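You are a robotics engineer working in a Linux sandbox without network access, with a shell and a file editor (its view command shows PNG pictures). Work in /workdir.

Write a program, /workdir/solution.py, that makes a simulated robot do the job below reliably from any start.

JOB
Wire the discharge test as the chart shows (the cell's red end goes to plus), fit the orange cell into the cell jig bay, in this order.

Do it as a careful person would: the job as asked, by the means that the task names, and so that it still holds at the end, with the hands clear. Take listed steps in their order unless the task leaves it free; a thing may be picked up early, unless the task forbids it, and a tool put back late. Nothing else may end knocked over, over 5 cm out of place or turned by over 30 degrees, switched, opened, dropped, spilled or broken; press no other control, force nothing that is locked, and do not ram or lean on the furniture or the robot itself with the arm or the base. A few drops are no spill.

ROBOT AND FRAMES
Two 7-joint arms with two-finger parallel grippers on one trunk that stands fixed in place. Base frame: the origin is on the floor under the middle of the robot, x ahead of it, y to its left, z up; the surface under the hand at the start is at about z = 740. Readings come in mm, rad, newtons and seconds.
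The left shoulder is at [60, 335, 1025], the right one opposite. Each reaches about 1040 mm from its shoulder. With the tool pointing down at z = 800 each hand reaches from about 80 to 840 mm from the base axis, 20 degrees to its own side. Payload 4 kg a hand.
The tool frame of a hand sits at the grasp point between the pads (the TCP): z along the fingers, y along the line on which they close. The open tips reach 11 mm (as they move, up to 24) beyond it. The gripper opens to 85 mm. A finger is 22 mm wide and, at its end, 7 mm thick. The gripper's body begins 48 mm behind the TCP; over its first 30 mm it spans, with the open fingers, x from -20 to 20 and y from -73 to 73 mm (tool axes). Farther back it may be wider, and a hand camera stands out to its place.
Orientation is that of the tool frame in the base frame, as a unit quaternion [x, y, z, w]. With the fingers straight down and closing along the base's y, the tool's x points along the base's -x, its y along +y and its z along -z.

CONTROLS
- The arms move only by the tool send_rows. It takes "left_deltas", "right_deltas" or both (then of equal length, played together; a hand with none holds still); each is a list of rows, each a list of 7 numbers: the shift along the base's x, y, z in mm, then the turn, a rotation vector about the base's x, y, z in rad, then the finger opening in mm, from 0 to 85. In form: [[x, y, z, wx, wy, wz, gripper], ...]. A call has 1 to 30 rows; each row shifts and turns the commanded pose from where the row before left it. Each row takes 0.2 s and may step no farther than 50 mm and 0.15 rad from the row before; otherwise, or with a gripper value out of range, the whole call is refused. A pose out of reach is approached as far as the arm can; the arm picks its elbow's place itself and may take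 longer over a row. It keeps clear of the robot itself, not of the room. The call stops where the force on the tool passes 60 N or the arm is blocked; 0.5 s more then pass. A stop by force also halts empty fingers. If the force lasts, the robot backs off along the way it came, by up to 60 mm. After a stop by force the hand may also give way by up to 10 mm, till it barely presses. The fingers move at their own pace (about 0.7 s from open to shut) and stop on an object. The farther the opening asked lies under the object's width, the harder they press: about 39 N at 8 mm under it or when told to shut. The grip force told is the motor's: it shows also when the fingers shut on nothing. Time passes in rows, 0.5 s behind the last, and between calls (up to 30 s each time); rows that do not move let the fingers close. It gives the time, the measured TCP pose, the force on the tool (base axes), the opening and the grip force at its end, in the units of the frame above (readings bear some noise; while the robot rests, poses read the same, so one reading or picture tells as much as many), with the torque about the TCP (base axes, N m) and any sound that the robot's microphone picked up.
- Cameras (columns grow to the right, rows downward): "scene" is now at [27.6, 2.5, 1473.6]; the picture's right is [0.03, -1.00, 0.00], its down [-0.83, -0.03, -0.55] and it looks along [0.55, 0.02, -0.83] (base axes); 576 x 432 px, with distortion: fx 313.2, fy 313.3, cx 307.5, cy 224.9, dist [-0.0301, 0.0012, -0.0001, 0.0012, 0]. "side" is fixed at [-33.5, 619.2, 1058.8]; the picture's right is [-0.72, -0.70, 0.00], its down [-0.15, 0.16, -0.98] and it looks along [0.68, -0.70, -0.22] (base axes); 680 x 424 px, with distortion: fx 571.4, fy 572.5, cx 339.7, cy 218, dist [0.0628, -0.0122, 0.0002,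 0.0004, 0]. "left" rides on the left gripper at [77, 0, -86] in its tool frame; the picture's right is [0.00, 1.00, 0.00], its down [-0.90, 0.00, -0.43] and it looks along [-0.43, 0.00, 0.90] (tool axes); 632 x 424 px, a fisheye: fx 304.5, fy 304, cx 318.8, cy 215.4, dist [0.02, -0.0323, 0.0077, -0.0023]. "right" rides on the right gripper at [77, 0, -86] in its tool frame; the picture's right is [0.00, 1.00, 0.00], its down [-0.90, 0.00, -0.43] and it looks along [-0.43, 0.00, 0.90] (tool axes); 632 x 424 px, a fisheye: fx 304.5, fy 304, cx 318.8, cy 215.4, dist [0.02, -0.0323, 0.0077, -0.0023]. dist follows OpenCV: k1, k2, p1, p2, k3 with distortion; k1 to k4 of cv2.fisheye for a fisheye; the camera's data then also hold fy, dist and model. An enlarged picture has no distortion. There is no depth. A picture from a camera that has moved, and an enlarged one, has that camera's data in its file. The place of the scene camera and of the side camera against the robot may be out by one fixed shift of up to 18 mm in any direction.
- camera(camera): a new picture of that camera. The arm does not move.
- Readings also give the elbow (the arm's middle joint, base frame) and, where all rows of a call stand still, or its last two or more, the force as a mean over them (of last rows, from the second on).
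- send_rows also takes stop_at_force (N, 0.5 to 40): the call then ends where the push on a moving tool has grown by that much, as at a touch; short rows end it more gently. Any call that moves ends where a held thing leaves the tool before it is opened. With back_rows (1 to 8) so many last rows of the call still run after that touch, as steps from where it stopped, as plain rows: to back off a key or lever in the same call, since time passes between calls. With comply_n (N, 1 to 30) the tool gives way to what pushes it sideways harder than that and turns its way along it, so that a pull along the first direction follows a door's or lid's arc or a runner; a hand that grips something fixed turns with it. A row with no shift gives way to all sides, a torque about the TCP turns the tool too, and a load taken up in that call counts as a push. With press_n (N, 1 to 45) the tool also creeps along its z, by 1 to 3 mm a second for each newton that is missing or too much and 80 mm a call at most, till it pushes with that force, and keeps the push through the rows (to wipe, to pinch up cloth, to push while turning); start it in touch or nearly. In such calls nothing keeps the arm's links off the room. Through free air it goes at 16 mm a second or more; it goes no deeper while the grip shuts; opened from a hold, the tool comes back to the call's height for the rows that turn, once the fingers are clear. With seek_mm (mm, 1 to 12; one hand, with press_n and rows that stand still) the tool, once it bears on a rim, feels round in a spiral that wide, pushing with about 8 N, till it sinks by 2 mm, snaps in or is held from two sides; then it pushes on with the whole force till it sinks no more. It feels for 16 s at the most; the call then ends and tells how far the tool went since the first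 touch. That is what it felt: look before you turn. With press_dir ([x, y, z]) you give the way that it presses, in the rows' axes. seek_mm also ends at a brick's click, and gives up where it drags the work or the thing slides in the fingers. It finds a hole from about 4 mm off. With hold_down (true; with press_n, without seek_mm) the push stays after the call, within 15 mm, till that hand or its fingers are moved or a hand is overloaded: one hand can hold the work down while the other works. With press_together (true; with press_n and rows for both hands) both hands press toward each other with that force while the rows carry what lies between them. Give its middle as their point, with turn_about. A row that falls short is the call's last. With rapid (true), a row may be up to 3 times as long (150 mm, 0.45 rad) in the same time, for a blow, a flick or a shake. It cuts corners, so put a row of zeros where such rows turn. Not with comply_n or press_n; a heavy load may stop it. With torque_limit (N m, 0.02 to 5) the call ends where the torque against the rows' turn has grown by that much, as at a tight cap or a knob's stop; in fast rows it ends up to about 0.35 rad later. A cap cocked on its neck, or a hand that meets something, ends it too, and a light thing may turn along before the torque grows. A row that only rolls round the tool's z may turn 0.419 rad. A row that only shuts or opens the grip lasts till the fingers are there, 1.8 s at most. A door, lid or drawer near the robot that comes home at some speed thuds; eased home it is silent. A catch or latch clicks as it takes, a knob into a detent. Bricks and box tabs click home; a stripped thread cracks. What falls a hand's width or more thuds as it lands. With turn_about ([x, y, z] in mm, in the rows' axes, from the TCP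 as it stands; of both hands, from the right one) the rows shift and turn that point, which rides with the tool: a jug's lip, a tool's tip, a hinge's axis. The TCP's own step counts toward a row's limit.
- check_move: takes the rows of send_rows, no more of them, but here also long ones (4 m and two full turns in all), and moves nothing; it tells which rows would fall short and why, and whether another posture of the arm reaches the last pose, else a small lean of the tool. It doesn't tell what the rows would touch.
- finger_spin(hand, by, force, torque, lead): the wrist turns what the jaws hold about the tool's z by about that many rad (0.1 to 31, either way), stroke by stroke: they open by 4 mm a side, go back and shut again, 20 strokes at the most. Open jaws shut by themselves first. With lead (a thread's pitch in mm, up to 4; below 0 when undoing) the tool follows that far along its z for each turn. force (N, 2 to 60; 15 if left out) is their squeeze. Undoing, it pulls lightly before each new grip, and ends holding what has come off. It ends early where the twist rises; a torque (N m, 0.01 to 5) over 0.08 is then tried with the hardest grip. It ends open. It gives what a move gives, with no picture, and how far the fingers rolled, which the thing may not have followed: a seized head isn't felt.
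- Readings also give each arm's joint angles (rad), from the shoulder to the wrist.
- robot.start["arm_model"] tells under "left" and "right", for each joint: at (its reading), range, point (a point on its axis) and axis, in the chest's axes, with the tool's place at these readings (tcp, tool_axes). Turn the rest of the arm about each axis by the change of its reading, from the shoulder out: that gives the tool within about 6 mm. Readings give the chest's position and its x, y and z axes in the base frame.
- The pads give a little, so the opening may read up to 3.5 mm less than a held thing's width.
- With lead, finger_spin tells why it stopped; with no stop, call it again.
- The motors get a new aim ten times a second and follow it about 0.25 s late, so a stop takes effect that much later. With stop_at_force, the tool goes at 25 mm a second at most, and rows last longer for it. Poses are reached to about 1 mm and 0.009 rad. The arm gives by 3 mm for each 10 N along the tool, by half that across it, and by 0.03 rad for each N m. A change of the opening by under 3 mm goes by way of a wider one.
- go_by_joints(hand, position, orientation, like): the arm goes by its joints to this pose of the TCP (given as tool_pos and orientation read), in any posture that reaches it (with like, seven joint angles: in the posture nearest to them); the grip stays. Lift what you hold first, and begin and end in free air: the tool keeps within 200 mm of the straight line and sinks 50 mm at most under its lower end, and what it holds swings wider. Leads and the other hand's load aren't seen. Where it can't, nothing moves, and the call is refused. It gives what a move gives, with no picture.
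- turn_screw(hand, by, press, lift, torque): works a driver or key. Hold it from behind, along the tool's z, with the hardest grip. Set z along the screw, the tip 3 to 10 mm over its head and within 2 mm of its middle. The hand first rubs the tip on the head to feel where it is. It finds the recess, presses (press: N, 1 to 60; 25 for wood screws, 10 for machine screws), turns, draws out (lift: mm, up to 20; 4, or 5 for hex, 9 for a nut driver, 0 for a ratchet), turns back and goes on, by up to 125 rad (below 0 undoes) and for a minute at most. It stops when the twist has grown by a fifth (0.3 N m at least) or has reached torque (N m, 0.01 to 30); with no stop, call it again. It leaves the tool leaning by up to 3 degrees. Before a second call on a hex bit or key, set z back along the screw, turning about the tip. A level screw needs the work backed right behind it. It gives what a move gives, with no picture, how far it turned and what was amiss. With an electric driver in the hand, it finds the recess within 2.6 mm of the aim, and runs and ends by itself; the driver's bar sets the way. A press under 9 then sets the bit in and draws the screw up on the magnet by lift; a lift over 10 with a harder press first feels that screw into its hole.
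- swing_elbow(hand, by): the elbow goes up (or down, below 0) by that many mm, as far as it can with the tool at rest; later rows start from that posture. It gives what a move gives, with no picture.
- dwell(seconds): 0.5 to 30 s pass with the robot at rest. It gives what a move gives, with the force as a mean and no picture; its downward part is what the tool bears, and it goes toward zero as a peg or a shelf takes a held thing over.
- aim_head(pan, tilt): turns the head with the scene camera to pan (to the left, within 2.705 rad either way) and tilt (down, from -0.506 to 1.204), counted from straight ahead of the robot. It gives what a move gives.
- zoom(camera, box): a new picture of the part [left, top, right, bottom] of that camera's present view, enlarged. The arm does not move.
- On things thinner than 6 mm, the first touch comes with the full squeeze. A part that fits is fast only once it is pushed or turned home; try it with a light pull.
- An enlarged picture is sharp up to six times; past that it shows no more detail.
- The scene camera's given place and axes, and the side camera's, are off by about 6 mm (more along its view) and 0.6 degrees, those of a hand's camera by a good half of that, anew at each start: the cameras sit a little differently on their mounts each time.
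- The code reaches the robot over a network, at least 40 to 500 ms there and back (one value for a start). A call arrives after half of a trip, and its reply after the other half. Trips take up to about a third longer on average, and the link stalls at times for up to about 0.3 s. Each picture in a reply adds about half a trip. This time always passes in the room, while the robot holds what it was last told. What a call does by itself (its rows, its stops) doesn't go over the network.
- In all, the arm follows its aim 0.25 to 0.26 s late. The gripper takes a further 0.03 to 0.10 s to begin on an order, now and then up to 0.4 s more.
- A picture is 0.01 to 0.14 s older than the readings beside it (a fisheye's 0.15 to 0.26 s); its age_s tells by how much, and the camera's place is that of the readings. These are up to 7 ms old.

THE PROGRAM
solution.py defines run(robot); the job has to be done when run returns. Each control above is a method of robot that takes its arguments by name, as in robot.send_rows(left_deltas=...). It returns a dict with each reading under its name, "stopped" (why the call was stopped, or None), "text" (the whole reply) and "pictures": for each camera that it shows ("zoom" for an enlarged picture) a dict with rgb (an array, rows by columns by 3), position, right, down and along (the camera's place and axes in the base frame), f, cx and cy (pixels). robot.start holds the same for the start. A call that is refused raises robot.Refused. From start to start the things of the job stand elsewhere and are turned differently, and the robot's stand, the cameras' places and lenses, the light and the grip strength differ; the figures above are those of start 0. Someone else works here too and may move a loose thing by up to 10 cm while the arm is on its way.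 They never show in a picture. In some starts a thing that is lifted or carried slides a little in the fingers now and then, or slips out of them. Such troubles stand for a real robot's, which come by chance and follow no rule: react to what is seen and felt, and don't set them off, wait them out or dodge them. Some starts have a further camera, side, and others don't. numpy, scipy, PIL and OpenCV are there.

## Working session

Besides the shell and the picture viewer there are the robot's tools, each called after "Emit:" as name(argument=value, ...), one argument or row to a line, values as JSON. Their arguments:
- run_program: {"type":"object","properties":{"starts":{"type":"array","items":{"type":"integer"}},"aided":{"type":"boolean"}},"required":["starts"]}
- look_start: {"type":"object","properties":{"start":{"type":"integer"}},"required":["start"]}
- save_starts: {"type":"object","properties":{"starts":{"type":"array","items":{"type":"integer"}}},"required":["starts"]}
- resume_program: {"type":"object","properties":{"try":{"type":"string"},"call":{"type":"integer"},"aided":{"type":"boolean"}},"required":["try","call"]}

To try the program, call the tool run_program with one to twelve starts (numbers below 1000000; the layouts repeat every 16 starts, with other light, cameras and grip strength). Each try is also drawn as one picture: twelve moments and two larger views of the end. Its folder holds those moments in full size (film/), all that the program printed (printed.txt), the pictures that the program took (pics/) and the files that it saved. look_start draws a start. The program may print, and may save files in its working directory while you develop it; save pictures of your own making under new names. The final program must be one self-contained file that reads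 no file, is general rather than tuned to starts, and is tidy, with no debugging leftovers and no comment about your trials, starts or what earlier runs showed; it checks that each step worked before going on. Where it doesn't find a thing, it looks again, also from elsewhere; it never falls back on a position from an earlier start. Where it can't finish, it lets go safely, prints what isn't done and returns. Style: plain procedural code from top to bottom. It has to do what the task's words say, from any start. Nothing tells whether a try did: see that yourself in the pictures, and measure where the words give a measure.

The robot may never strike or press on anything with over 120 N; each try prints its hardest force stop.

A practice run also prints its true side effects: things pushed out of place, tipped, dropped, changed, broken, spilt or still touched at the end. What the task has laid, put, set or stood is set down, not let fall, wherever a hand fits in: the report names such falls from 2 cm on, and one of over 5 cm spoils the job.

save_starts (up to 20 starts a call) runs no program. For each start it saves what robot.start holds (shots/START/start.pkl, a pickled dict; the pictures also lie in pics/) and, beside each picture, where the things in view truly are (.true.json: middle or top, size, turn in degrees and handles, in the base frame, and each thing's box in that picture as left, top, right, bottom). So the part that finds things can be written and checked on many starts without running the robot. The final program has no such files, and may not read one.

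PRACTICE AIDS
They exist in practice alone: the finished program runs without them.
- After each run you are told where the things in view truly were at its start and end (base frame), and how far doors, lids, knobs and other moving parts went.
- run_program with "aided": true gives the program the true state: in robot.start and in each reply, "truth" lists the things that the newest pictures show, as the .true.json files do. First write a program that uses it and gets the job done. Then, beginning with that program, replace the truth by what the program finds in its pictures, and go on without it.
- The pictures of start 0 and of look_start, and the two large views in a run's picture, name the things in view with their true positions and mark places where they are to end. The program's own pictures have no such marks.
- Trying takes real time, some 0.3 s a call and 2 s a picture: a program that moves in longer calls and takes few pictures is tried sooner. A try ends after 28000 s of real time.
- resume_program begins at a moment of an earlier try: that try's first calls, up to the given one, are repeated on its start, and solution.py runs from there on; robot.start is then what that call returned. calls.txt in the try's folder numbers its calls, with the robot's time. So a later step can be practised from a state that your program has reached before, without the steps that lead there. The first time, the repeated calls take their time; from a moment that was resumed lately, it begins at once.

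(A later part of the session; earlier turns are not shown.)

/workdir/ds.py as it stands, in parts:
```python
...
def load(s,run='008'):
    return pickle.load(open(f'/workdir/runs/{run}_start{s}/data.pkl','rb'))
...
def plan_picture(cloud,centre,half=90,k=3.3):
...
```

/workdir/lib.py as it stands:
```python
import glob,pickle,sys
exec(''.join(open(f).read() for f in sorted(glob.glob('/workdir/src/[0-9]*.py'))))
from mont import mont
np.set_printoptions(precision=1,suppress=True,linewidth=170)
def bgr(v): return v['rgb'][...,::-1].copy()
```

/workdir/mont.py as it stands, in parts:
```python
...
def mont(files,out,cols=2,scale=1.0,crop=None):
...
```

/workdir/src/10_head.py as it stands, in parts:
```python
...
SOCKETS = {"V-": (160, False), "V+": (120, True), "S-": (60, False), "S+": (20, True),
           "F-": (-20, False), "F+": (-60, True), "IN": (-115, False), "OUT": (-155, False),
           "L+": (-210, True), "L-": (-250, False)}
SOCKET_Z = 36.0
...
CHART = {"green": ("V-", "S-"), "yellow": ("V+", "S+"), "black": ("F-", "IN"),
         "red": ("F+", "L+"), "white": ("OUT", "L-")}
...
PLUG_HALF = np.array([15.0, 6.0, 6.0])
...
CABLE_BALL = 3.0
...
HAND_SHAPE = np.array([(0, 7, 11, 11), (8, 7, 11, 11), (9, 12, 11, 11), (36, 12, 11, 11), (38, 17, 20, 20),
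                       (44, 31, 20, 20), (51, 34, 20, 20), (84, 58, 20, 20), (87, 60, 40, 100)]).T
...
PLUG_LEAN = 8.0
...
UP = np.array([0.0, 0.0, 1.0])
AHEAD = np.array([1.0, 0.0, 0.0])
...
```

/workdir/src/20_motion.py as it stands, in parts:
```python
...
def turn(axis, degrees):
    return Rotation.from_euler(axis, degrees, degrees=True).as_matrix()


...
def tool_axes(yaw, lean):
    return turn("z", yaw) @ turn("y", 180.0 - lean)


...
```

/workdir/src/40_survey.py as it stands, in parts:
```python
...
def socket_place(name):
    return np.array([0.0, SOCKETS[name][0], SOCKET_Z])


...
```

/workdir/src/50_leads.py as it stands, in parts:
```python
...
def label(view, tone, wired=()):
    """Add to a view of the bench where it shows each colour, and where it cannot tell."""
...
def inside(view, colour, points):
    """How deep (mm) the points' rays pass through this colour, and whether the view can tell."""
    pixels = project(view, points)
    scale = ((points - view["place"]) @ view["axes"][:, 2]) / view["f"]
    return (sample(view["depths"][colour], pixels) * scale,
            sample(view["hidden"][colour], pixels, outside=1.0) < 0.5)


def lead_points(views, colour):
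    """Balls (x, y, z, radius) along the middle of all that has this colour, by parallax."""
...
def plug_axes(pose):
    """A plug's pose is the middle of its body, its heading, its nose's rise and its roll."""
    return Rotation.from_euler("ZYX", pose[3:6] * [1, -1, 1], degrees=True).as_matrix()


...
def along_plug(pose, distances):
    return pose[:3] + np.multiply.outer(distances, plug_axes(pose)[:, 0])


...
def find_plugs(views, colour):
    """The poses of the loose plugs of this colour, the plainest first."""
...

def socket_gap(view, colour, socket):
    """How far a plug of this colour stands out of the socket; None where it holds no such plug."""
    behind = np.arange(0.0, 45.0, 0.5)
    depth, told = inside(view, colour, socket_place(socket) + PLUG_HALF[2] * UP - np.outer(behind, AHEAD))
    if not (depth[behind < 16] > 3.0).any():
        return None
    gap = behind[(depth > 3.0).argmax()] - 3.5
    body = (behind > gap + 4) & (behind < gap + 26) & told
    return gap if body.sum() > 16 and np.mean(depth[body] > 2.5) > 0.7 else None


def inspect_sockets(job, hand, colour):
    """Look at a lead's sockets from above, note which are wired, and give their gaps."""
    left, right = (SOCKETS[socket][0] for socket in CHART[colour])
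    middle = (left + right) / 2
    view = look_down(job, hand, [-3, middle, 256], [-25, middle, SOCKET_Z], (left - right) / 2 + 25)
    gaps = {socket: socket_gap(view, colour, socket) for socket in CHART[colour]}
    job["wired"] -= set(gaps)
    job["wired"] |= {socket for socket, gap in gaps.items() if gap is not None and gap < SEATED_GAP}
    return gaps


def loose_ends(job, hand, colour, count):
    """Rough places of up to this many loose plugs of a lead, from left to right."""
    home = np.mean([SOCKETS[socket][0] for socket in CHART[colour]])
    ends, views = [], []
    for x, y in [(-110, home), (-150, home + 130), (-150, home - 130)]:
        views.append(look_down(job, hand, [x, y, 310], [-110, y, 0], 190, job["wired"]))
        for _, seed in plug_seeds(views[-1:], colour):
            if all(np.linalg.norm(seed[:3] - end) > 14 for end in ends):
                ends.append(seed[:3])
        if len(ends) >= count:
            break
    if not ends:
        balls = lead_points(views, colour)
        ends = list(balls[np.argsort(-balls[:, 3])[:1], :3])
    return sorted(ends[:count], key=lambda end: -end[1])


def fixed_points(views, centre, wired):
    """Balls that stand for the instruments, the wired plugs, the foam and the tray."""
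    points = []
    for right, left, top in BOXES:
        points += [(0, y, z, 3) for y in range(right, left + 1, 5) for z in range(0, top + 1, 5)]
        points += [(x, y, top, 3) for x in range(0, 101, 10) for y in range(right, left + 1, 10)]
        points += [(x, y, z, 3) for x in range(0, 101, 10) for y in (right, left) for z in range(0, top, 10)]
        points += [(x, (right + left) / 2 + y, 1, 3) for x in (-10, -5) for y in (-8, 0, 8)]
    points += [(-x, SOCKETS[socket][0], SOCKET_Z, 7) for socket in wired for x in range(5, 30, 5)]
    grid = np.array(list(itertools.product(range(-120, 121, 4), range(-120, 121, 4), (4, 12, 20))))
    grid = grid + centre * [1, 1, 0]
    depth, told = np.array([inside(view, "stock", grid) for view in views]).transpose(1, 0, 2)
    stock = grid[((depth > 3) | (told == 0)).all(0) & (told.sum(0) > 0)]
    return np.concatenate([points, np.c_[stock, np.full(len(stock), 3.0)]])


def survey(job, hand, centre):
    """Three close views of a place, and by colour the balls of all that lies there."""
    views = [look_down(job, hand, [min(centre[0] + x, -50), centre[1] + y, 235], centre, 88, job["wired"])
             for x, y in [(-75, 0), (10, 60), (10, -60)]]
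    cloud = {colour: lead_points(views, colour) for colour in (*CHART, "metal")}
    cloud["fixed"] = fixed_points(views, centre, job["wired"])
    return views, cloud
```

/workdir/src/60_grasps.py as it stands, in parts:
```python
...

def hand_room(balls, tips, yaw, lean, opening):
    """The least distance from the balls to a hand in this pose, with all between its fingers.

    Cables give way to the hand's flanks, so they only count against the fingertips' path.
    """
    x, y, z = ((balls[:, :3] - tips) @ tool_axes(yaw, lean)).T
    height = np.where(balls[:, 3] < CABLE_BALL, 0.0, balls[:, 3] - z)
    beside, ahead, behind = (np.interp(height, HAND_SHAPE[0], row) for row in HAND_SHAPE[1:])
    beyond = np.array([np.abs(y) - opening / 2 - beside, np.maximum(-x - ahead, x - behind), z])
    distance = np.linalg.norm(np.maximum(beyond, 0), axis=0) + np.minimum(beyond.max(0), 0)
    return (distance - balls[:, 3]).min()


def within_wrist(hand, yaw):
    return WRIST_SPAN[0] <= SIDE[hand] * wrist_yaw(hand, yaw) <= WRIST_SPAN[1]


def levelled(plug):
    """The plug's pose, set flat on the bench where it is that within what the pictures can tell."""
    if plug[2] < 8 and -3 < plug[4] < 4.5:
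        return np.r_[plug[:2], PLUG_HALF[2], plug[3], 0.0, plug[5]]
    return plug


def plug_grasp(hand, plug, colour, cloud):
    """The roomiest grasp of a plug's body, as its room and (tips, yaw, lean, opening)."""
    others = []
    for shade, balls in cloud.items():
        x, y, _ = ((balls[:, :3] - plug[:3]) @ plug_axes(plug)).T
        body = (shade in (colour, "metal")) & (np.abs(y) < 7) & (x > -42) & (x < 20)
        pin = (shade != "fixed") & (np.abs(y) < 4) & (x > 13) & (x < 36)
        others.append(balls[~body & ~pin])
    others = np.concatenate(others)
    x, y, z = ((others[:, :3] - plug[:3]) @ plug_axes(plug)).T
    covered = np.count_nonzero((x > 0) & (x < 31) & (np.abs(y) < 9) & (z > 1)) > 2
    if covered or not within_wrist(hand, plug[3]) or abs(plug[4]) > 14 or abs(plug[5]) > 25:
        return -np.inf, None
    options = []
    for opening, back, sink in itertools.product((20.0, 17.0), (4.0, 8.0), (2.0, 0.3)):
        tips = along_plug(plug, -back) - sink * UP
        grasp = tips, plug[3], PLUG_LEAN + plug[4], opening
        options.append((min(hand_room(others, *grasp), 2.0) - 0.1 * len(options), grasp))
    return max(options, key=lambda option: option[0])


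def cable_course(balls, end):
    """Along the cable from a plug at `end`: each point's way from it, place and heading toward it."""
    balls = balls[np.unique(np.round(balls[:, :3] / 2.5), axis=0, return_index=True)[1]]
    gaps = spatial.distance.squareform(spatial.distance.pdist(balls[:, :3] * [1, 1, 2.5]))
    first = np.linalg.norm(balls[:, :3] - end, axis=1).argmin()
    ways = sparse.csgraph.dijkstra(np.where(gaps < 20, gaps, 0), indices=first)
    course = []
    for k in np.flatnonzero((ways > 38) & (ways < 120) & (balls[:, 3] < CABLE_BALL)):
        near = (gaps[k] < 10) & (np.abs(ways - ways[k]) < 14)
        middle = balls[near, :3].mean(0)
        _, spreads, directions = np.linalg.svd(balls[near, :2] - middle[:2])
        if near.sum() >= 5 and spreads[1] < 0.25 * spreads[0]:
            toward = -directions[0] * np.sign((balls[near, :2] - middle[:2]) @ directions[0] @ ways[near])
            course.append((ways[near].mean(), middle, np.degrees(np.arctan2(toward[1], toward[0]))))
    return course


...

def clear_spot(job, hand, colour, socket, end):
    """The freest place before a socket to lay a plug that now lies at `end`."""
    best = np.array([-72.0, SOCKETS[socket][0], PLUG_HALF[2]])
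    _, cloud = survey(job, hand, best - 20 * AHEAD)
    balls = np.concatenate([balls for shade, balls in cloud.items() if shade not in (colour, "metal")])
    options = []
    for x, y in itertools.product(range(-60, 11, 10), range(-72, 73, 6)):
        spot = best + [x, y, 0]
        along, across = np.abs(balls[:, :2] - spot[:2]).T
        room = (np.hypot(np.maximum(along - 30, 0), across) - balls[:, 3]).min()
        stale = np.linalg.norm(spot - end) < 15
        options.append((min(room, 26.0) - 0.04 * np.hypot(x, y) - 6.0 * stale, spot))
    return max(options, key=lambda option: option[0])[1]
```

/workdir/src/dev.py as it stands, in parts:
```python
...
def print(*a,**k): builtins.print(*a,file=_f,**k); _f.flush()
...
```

View /workdir/v/a.png

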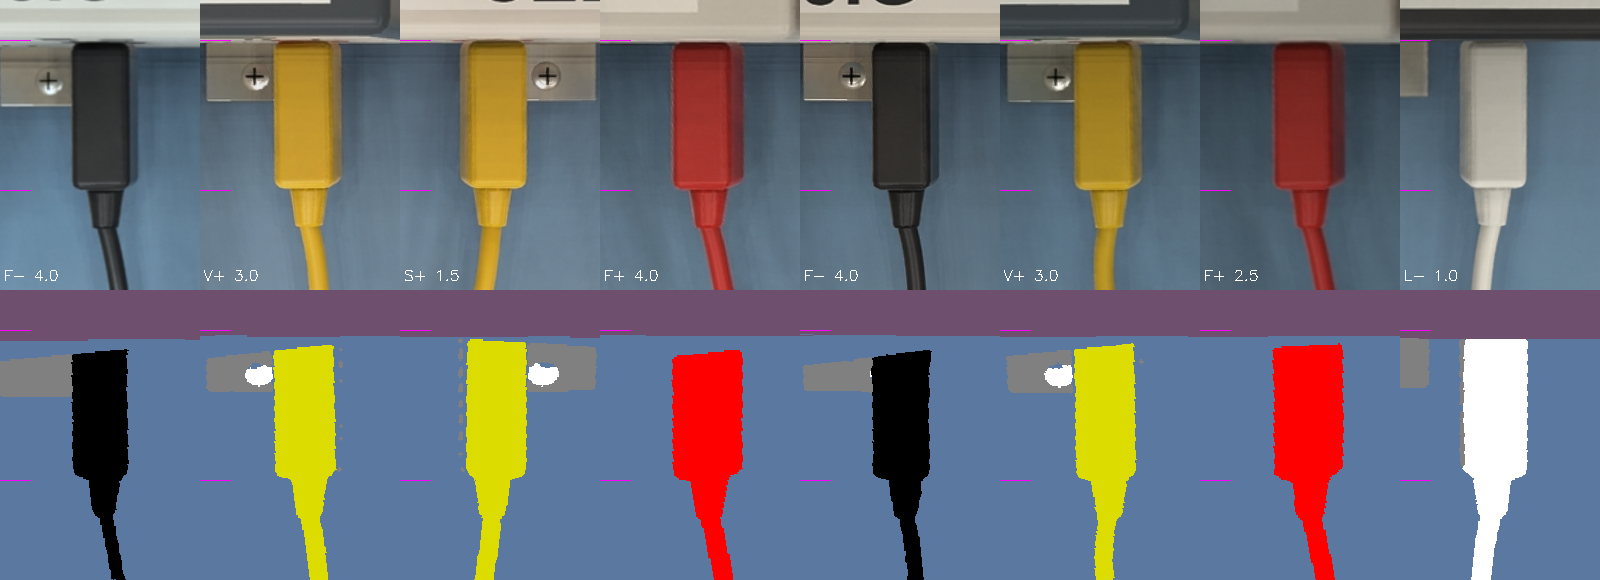

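```bash
cd /workdir; python3 - <<'E'
s=open('src/50_leads.py').read()
a=s.index('def socket_gap('); b=s.index('def inspect_sockets(')
s=s[:a]+'''def socket_gap(view, colour, socket):
    """How far a plug of this colour stands out of the socket; None where it holds no such plug."""
    body, shoulder, neck = (np.array(list(itertools.product(along, across, [PLUG_HALF[2]]))) for along, across in
                            [(range(-26, -6, 2), (-3, 0, 3)), ((-28.5, -27.5), (-4.5, 4.5)), ((-31.5, -30.5), (-5, 5))])
    fits = []
    for gap, side in itertools.product(np.arange(-2.0, 13.0, 0.5), (-1.4, -0.7, 0.0, 0.7, 1.4)):
        (filled, told), (before, _), (behind, _) = (
            inside(view, colour, socket_place(socket) + [-gap, side, 0] + part) for part in (body, shoulder, neck))
        if told.mean() > 0.4 and np.mean(filled[told] > 0) > 0.85:
            fits.append((np.clip(before, -1.5, 1.5).mean() - np.clip(behind, -1.5, 1.5).mean(), gap))
    return max(fits)[1] if fits and max(fits)[0] > 0.3 else None


'''+s[b:]
open('src/50_leads.py','w').write(s)
E
cat > c9.py <<'E'
from ds import *
import collections
for s in sys.argv[1:]:
    D=load(s,'010'); C=collections.Counter()
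    for x in [x for x in D if x[0]=='inspect'][:70]:
        v=label(dict(x[4]),x[5])
        for k in CHART[x[3]]:
            g=socket_gap(v,x[3],k); C[None if g is None else float(g)]+=1
            if g is not None and g>1: print(s,x[1],k,g)
    print(s,dict(C))
E
(python3 c9.py 17 18 19 > /tmp/a.txt & python3 c9.py 21 22 23 >/tmp/b.txt; wait); cat /tmp/a.txt /tmp/b.txt | tail -40; python3 lg2.py 010_start22 0 1500 | cut -c1-220
```

```text
17 {None: 22, -0.5: 12, 0.0: 26, 1.0: 2, 0.5: 10}
18 {None: 20, 0.0: 21, -0.5: 9, 0.5: 4, 1.0: 2}
19 904.8 L+ 1.5
19 1017.3 L+ 1.5
19 1866.7 F+ 3.5
19 1886.5 L+ 1.5
19 2366.2 L+ 1.5
19 {None: 44, -0.5: 18, 0.0: 57, 1.0: 9, 1.5: 4, 0.5: 7, 3.5: 1}
21 1536.6 L+ 1.5
21 1588.2 L+ 1.5
21 1655.6 L+ 1.5
21 1723.8 L+ 1.5
21 1739.5 L+ 1.5
21 1800.3 L+ 2.5
21 1868.9 L+ 2.0
21 1921.7 L+ 2.5
21 1985.7 L+ 2.5
21 2039.2 L+ 2.5
21 2148.7 L+ 2.0
21 2219.1 L+ 2.5
21 2276.1 F+ 1.5
21 2276.1 L+ 2.5
21 2293.7 F+ 1.5
21 2293.7 L+ 2.0
21 2295.8 L- 1.5
21 2465.0 F+ 1.5
21 2465.0 L+ 2.0
21 {None: 52, -0.5: 18, 0.0: 34, 0.5: 10, 1.0: 7, 1.5: 9, 2.5: 6, 2.0: 4}
22 1581.9 V+ 1.5
22 1701.6 V+ 1.5
22 1993.7 V+ 1.5
22 2063.6 V+ 1.5
22 2102.8 V+ 1.5
22 2143.6 V+ 1.5
22 2238.9 V+ 1.5
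22 2299.0 V+ 2.0
22 2347.6 V+ 2.0
22 {None: 66, 0.0: 35, -0.5: 16, 0.5: 4, -1.0: 6, 1.5: 7, 1.0: 4, 2.0: 2}
23 {None: 27, -0.5: 4, 0.0: 33, 0.5: 4}
== 010_start22 bench 549.45 -11.88 739.93 0.15 mount 3.6 -0.5 -1.5 -0.1 -0.2 0.1 miss 0.53 6 7 5 6 5 6 bench 550.45 -12.44 740.08 0.04 mount -2 -0.3 0.8 0.3 -0 0.2 miss 0.38 6 8 6 6 5 6 
66 V-=- S-=- P(-88,117,6 y-18 p0 r3) 2.0 w=11.9 IN  
113 V-=- S-=1.0 P(-63,155,6 y36 p0 r-2) 2.0 w=11.9 IN  |V-=0.0 S-=0.0
162 V+=- S+=- P(-73,75,6 y1 p0 r-4) -6.9 C 1.9(-163,79,-1 w92 t-1) spot -72 114 6 w=3.2 laid 
215 V+=- S+=- P(-74,102,6 y11 p0 r2) 2.0 w=12.4 IN  
261 V+=0.5 S+=- P(-94,34,6 y-86 p0 r1) -inf C 2.3(-96,89,6 w56 t-94) spot -72 20 6 w=2.8 laid 
320 V+=0.5 S+=- P(-129,39,13 y-18 p-19 r0) -inf C 1.5(-168,62,26 w66 t-76) spot -72 20 6 w=3.1 laid 
384 V+=0.5 S+=- pinch -inf None way 0 toward 0 
399 V+=1.5 S+=- C -13.0(-119,19,53 w96 t173) 
417 V+=0.5 S+=- C -11.9(-121,19,40 w104 t-161) 
432 V+=0.0 S+=- pinch -inf None way 0 toward 0 
447 V+=1.0 S+=- pinch -inf None way 0 toward 0 
461 V+=0.5 S+=- C -13.4(-120,19,50 w99 t167) |V+=0.5 S+=-
483 F-=- IN=- P(-120,-62,6 y-12 p0 r0) -3.8 C 2.0(-203,-48,-1 w85 t-10) spot -72 -169 6 w=3.7 laid 
539 F-=- IN=- P(-74,-161,9 y-12 p-7 r-10) 2.0 w=12.3 IN  
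585 F-=- IN=1.0 P(-130,-38,6 y86 p0 r1) -inf C 2.5(-132,-89,3 w51 t87) spot -72 -20 6 w=2.9 laid 
651 F-=- IN=0.5 P(-96,-1,6 y56 p0 r3) -7.8 C 2.7(-116,-33,4 w39 t60) spot -72 -20 6 w=2.8 laid 
704 F-=- IN=1.0 P(-88,-2,6 y50 p0 r4) -5.3 C 2.7(-113,-33,4 w39 t52) spot -72 -20 6 w=3.3 laid 
754 F-=- IN=1.0 P(-87,-2,6 y49 p0 r4) 1.9 w=12.9 plug_in False 
785 F-=- IN=1.0 P(-87,-3,6 y50 p0 r4) 1.9 w=13.0 plug_in False 
815 F-=- IN=1.0 P(-86,-3,6 y52 p0 r2) 1.9 C 2.7(-109,-33,4 w38 t54) spot -72 -20 6 w=2.7 laid 
866 F-=- IN=0.5 P(-92,7,6 y54 p0 r5) -4.6 C 2.8(-114,-24,3 w38 t56) spot -72 -20 6 w=2.8 laid 
922 F-=- IN=0.5 P(-95,7,6 y55 p0 r4) -8.1 C 2.7(-117,-25,4 w39 t58) spot -72 -20 6 w=3.0 laid |F-=- IN=1.0
976 F+=- L+=- P(-69,-133,6 y-14 p0 r3) -3.5 C -4.9(-160,-120,-1 w93 t-7) 
990 F+=- L+=- P(-69,-133,6 y-14 p0 r4) -3.7 C -5.8(-165,-119,-1 w98 t-13) 
1005 F+=- L+=- P(-69,-133,6 y-14 p0 r2) -3.5 C -4.3(-165,-119,-1 w100 t-12) w=11.9 IN  
1052 F+=- L+=0.5 P(-61,-97,6 y40 p0 r-5) -3.8 C -11.0(-101,-132,-1 w55 t40) 
1066 F+=- L+=0.5 P(-61,-97,6 y40 p0 r-5) -3.7 C -11.4(-100,-131,-1 w54 t39) 
1080 F+=- L+=0.5 P(-61,-97,6 y40 p0 r-4) -3.8 C -10.6(-101,-133,-1 w55 t38) w=12.0 IN  |F+=1.5 L+=1.5
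1129 OUT=- L-=- P(-109,-256,6 y-12 p0 r-4) 2.0 w=12.2 IN  
1179 OUT=0.5 L-=- P(-108,-292,8 y-67 p-0 r2) 2.0 w=12.0 IN  |OUT=2.5 L-=1.0|V-=0.5 S-=0.5
1234 V+=0.5 S+=- C -0.5(-104,29,59 w119 t-69) spot -72 20 6 w=3.0 laid *heard: pop thud the held t short(-205,8,266>-191,20,250) 
1293 V+=- S+=- P(-207,-91,6 y92 p0 r2) -2.1 C 2.9(-193,-59,-1 w40 t-96) spot -72 20 6 w=3.4 laid 
1360 V+=- S+=- P(-156,158,8 y100 p-6 r1) 2.0 w=11.8 IN  
1408 V+=0.5 S+=- P(-98,-1,6 y162 p0 r-5) -11.0 C 2.0(-82,-7,21 w51 t119) spot -72 26 6 w=3.5 laid 
1463 V+=0.0 S+=- P(-151,36,6 y77 p0 r4) -inf C 1.0(-136,38,26 w89 t-116) spot -72 20 6 w=3.3 short(-137,21,74>-161,20,34) short(-135,21,37>-137,21,34) laid
```

```bash
cd /workdir; python3 - <<'E'
s=open('src/60_grasps.py').read()
a=s.index('def hand_room('); b=s.index('def within_wrist(')
s=s[:a]+'''def hand_room(balls, tips, yaw, lean, opening):
    """The least distance from the balls to a hand in this pose, with all between its fingers.

    Cables give way to the hand's flanks, so they only count against the fingertips' path.
    """
    x, y, z = ((balls[:, :3] - tips) @ tool_axes(yaw, lean)).T
    height = np.where(balls[:, 3] < CABLE_BALL, 0.0, balls[:, 3] - z)
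    beside, ahead, behind = (np.interp(height, HAND_SHAPE[0], row) for row in HAND_SHAPE[1:])
    beyond = np.array([np.abs(y) - opening / 2 - beside, np.maximum(-x - ahead, x - behind), z])
    distance = np.linalg.norm(np.maximum(beyond, 0), axis=0) + np.minimum(beyond.max(0), 0)
    return np.min(distance - balls[:, 3], initial=np.inf)


'''+s[b:]
a=s.index('def plug_grasp('); b=s.index('def cable_course(')
s=s[:a]+'''def surroundings(plug, colour, cloud):
    """The balls that are not the plug's own: those of solid things, and those of cables."""
    others = []
    for shade, balls in cloud.items():
        x, y, z = ((balls[:, :3] - plug[:3]) @ plug_axes(plug)).T
        body = (shade in (colour, "metal")) & (np.abs(y) < 7) & (x > -80) & (x < 20) & (z < 14)
        pin = (shade != "fixed") & (np.abs(y) < 4) & (x > 13) & (x < 36) & (z < 14)
        balls = balls.copy()
        balls[(z < -2) & (balls[:, 3] < CABLE_BALL), 2] = 2.0
        others.append(balls[~body & ~pin])
    others = np.concatenate(others)
    return others[others[:, 3] >= CABLE_BALL], others[others[:, 3] < CABLE_BALL]


def plug_grasp(hand, plug, colour, cloud):
    """The roomiest grasp of a plug's body: its score, the hand's pose, and the ways in and out.

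    Where cables hang over the plug, the fingers come down behind it and slide forward under them,
    and the plug is drawn back before it is lifted.
    """
    if not within_wrist(hand, plug[3]) or abs(plug[4]) > 22 or abs(plug[5]) > 28:
        return -np.inf, None, None, None
    solids, cables = surroundings(plug, colour, cloud)
    low = cables[cables[:, 2] < plug[2] + 9]
    x, y, z = ((np.concatenate([solids, cables])[:, :3] - plug[:3]) @ plug_axes(plug)).T
    over = x[(np.abs(y) < 10) & (z > 1)]
    back = -plug_axes(np.r_[plug[:4], min(plug[4], 0.0), 0.0])[:, 0]
    options = []
    for slide, opening, behind, sink in itertools.product(range(0, 61, 10), (20.0, 17.0), (4.0, 8.0), (2.0, 0.3)):
        tips, rest_of_pose = along_plug(plug, -behind) - sink * UP, (plug[3], PLUG_LEAN + plug[4], opening)
        draws = [d for d in range(slide, slide + 31, 10) if np.sum((over > -d) & (over < 33 - d)) < 3]
        draw = draws[0] if draws else slide
        entry = slide * back + 5 * UP * (slide > 0)
        hard = min(hand_room(solids, tips + d * back + 5 * UP * (d > 0), *rest_of_pose)
                   for d in range(0, draw + 1, 10))
        soft = min(hand_room(cables, tips + entry, *rest_of_pose), hand_room(low, tips, *rest_of_pose))
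        score = (min(hard, max(soft, soft / 4), 2.0) - 0.012 * draw - 1.5 * (not draws)
                 - 0.15 * (20 - opening) - 0.05 * (behind - 4) - 0.1 * (2 - sink))
        options.append((score, (tips, *rest_of_pose), entry, draw * back + 6 * UP))
    return max(options, key=lambda option: option[0])


'''+s[b:]
a=s.index('def clear_spot(')
s=s[:a]+'''def clear_spot(job, hand, colour, socket, end):
    """The freest place, and a heading that the cable will keep, for a plug that now lies at `end`."""
    outward = 1 if socket == CHART[colour][0] else -1
    mate = CHART[colour][outward > 0]
    anchored = mate in job["wired"]
    best = np.array([-75.0, SOCKETS[mate][0] + 100 * outward if anchored else end[1], PLUG_HALF[2]])
    _, cloud = survey(job, hand, best - 20 * AHEAD)
    own = cloud[colour]
    balls = np.concatenate([own[(own[:, 3] > 4) & (np.linalg.norm(own[:, :3] - end, axis=1) > 25)]]
                           + [balls for shade, balls in cloud.items() if shade not in (colour, "metal")])
    options = []
    for x, y in itertools.product(range(-60, 16, 10), range(-36, 37, 6) if anchored else range(-66, 67, 6)):
        spot = best + [x, y, 0]
        yaw = -0.5 * outward * spot[0] * anchored
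        along, across, _ = np.abs((balls[:, :3] - spot) @ turn("z", yaw)).T
        room = (np.hypot(np.maximum(along - 25, 0), across) - balls[:, 3]).min()
        inward = not anchored and y * outward < -20
        stale = np.linalg.norm(spot - end) < 15
        options.append((min(room, 22.0) - 0.05 * np.hypot(x, y) - 6.0 * (stale or inward), spot, yaw))
    return max(options, key=lambda option: option[0])[1:]
'''
open('src/60_grasps.py','w').write(s)

def sub(f,a,b,n=1):
    s=open(f).read(); assert s.count(a)>=1,(f,a); open(f,'w').write(s.replace(a,b,n))
sub('src/50_leads.py','''    points += [(-x, SOCKETS[socket][0], SOCKET_Z, 7) for socket in wired for x in range(5, 30, 5)]
''','''    points += [(-x, SOCKETS[socket][0], SOCKET_Z, 6.5 if x < 30 else 3) for socket in wired for x in range(5, 45, 5)]
''')
sub('src/50_leads.py','''    """Rough places of up''','''    """Rough poses of up''')
sub('src/50_leads.py','''            if all(np.linalg.norm(seed[:3] - end) > 14 for end in ends):
                ends.append(seed[:3])''','''            if all(np.linalg.norm(seed[:3] - end[:3]) > 14 for end in ends):
                ends.append(seed)''')
sub('src/50_leads.py','''        ends = list(balls[np.argsort(-balls[:, 3])[:1], :3])''','''        ends = [np.r_[ball[:3], 0, 0, 0] for ball in balls[np.argsort(-balls[:, 3])[:1]]]''')
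E
cat > c10.py <<'E'
from ds import *
import time
ims=[]
run=sys.argv[1]
for s in sys.argv[2:]:
    s,tmax=s.split(':')
    D=load(s,run); prev=None
    for x in D:
        if x[0]=='ends': prev=x
        if x[0]!='survey' or prev is None or x[1]>float(tmax): continue
        col=prev[3]; prev=None; h=x[2]; W=x[6]; c=x[3]+12*AHEAD
        vs=[label(dict(v),x[5],W) for v in x[4]]
        cloud={k:lead_points(vs,k) for k in (*CHART,'metal')}; cloud['fixed']=fixed_points(vs,c,W)
        P=[levelled(p) for p in find_plugs(vs,col) if np.linalg.norm(p[:3]-c)<20]
        ims.append((s,x[1],col,h,c,P,cloud))
pickle.dump(ims,open('/tmp/cl_%s_%s.pkl'%(run,sys.argv[2].split(':')[0]),'wb'))
E
(python3 c10.py 010 17:790 18:900 19:1150 & python3 c10.py 010 21:1000 22:1200 23:1020; wait)
cat > c11.py <<'E'
from ds import *
import time
ims=[];n=0;t=time.time()
for f in sys.argv[1:]:
  for s,T,col,h,c,P,cloud in pickle.load(open(f,'rb')):
    if not P: continue
    n+=1; p=P[0]
    if not within_wrist(h,p[3]): h='left' if h=='right' else 'right'
    r,g,e,o=plug_grasp(h,p,col,cloud)
    if r<1.3: print(s,round(T),col,p,'%.1f'%r,g and (g[3],round(np.linalg.norm(e[:2])),round(np.linalg.norm(o[:2]))))
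    if r<-1:
        im,Q=plan_picture({k:B for k,B in cloud.items() if k!='fixed'},c-20*AHEAD,70,2.2)
        for q in cloud['fixed'][cloud['fixed'][:,2]<40]: cv2.circle(im,Q(q),1,(255,0,255),-1)
        cv2.line(im,Q(along_plug(p,-15)),Q(along_plug(p,31)),(255,255,0),1)
        cv2.putText(im,'%s/%d %.1f'%(s,T,r),(3,15),0,.5,(0,0,0),1); ims.append(im)
print(n,len(ims),(time.time()-t)/n)
mont(ims,'v/a.png',6,1)
E
python3 c11.py /tmp/cl_010_17.pkl /tmp/cl_010_21.pkl
```

```text
18 96 green [-135.7  109.8    6.   -10.4    0.     1.9] -0.6 (20.0, 0, 0)
18 345 yellow [-53.8  37.2   6.  -34.1   0.    6.8] -0.5 (20.0, 0, 0)
18 531 red [ -77.  -120.5    6.   -30.9    0.    -1.1] -0.0 (20.0, 60, 90)
19 180 yellow [-68.3  55.8   6.   -1.9   0.    5.5] -4.7 (20.0, 60, 60)
19 292 yellow [-73.4  91.5   7.6   0.4  -7.7  -1.3] 0.3 (17.0, 10, 30)
19 393 yellow [-61.4  44.8   6.5 -19.8  -5.    6.9] -1.6 (20.0, 0, 0)
19 408 yellow [-61.6  44.8   6.4 -19.8  -5.4   4.3] -1.5 (20.0, 0, 0)
19 424 yellow [-61.7  44.9   7.1 -19.6  -5.4   5.6] -1.5 (20.0, 0, 0)
19 439 yellow [-61.6  44.9   6.6 -19.7  -4.9   6.7] -1.5 (20.0, 0, 0)
19 454 yellow [-61.6  44.9   7.1 -19.6  -5.9   6.3] -1.5 (20.0, 0, 0)
19 802 red [-34.7 -89.2   9.6  19.3 -14.4  -5.7] -1.6 (17.0, 0, 10)
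19 859 red [-95.7 -94.4   7.1  18.8  -6.6  -4.4] -1.6 (20.0, 0, 0)
19 916 red [-106.   -94.1    6.5   18.6   -3.    -1.6] -2.0 (20.0, 0, 0)
19 972 red [-110.4  -92.     9.    23.1   -4.8    2.7] -1.6 (20.0, 0, 0)
19 1132 white [-103.6 -286.6    6.   -63.     0.     2.8] -8.4 (20.0, 0, 0)
21 182 yellow [-95.   66.4   6.   -5.5   0.   -1.8] 1.0 (20.0, 60, 80)
21 437 red [-154.7 -156.     6.   -16.1    0.     2.6] 0.0 (20.0, 0, 0)
21 548 red [-102.4  -91.7    6.1   23.1   -4.8   -4.6] -1.5 (20.0, 0, 0)
21 604 red [-141.4  -50.3    7.8   56.4  -10.3   -2. ] -1.4 (20.0, 10, 39)
21 661 red [ -82.4 -104.4    8.3    1.4  -12.6   -2.6] 1.2 (20.0, 49, 68)
21 718 red [-107.9  -98.6    7.8   19.3  -10.9   -4.1] -1.7 (20.0, 10, 10)
21 774 red [ -93.2 -106.7    8.     1.9  -13.6   -4.6] 1.2 (20.0, 49, 68)
21 831 red [-158.2  -75.3    9.1   51.3  -11.3   -3.4] -1.5 (20.0, 0, 29)
21 886 red [ -86.4 -119.5    6.5  -20.3   -3.6   -7.7] 0.9 (20.0, 60, 90)
21 954 red [-149.3 -116.6   11.7  161.4  -19.8   -2.3] -1.3 (20.0, 0, 0)
22 171 yellow [-72.9  75.4   6.    0.7   0.   -4. ] -2.0 (20.0, 0, 0)
22 493 black [-120.5  -62.5    6.   -12.5    0.     0.1] -1.2 (20.0, 0, 0)
22 662 black [-95.6  -0.8   6.   56.5   0.    3.3] -8.0 (17.0, 0, 0)
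22 714 black [-88.3  -2.1   6.   49.6   0.    4.5] -5.4 (17.0, 0, 0)
22 877 black [-91.8   7.2   6.   53.5   0.    5.2] -4.7 (17.0, 0, 0)
22 933 black [-95.4   7.3   6.   55.    0.    3.7] -8.2 (17.0, 0, 0)
22 986 red [ -69.  -133.     6.   -14.1    0.     2.9] -1.1 (20.0, 0, 0)
22 1000 red [ -68.8 -132.9    6.   -14.4    0.     4.5] -1.1 (20.0, 0, 0)
22 1015 red [ -68.8 -132.9    6.   -14.2    0.     2.5] -1.1 (20.0, 0, 0)
22 1062 red [-61.2 -97.3   6.   39.7   0.   -4.7] -1.1 (20.0, 0, 0)
22 1076 red [-61.4 -97.2   6.   39.7   0.   -4.6] -1.1 (20.0, 0, 0)
22 1090 red [-61.2 -97.1   6.   39.6   0.   -4.2] -1.1 (20.0, 0, 0)
23 78 green [-143.7  135.8    6.   -15.9    0.     1.2] 0.0 (20.0, 0, 0)
23 172 yellow [-72.4  55.    6.  -13.    0.    6. ] -3.0 (20.0, 0, 0)
23 227 yellow [-125.1   86.4    6.     4.7    0.    -3. ] -1.7 (20.0, 30, 60)
23 283 yellow [-125.4   49.6    6.3  -74.2    5.1    0.2] -0.2 (20.0, 0, 0)
23 540 black [-66.2   8.8   8.2   5.   -2.2  -0.2] -2.2 (20.0, 30, 60)
23 579 black [-66.6  10.5   6.   43.3   0.   -1.7] -2.2 (20.0, 30, 60)
110 32 0.20448762720281427
```

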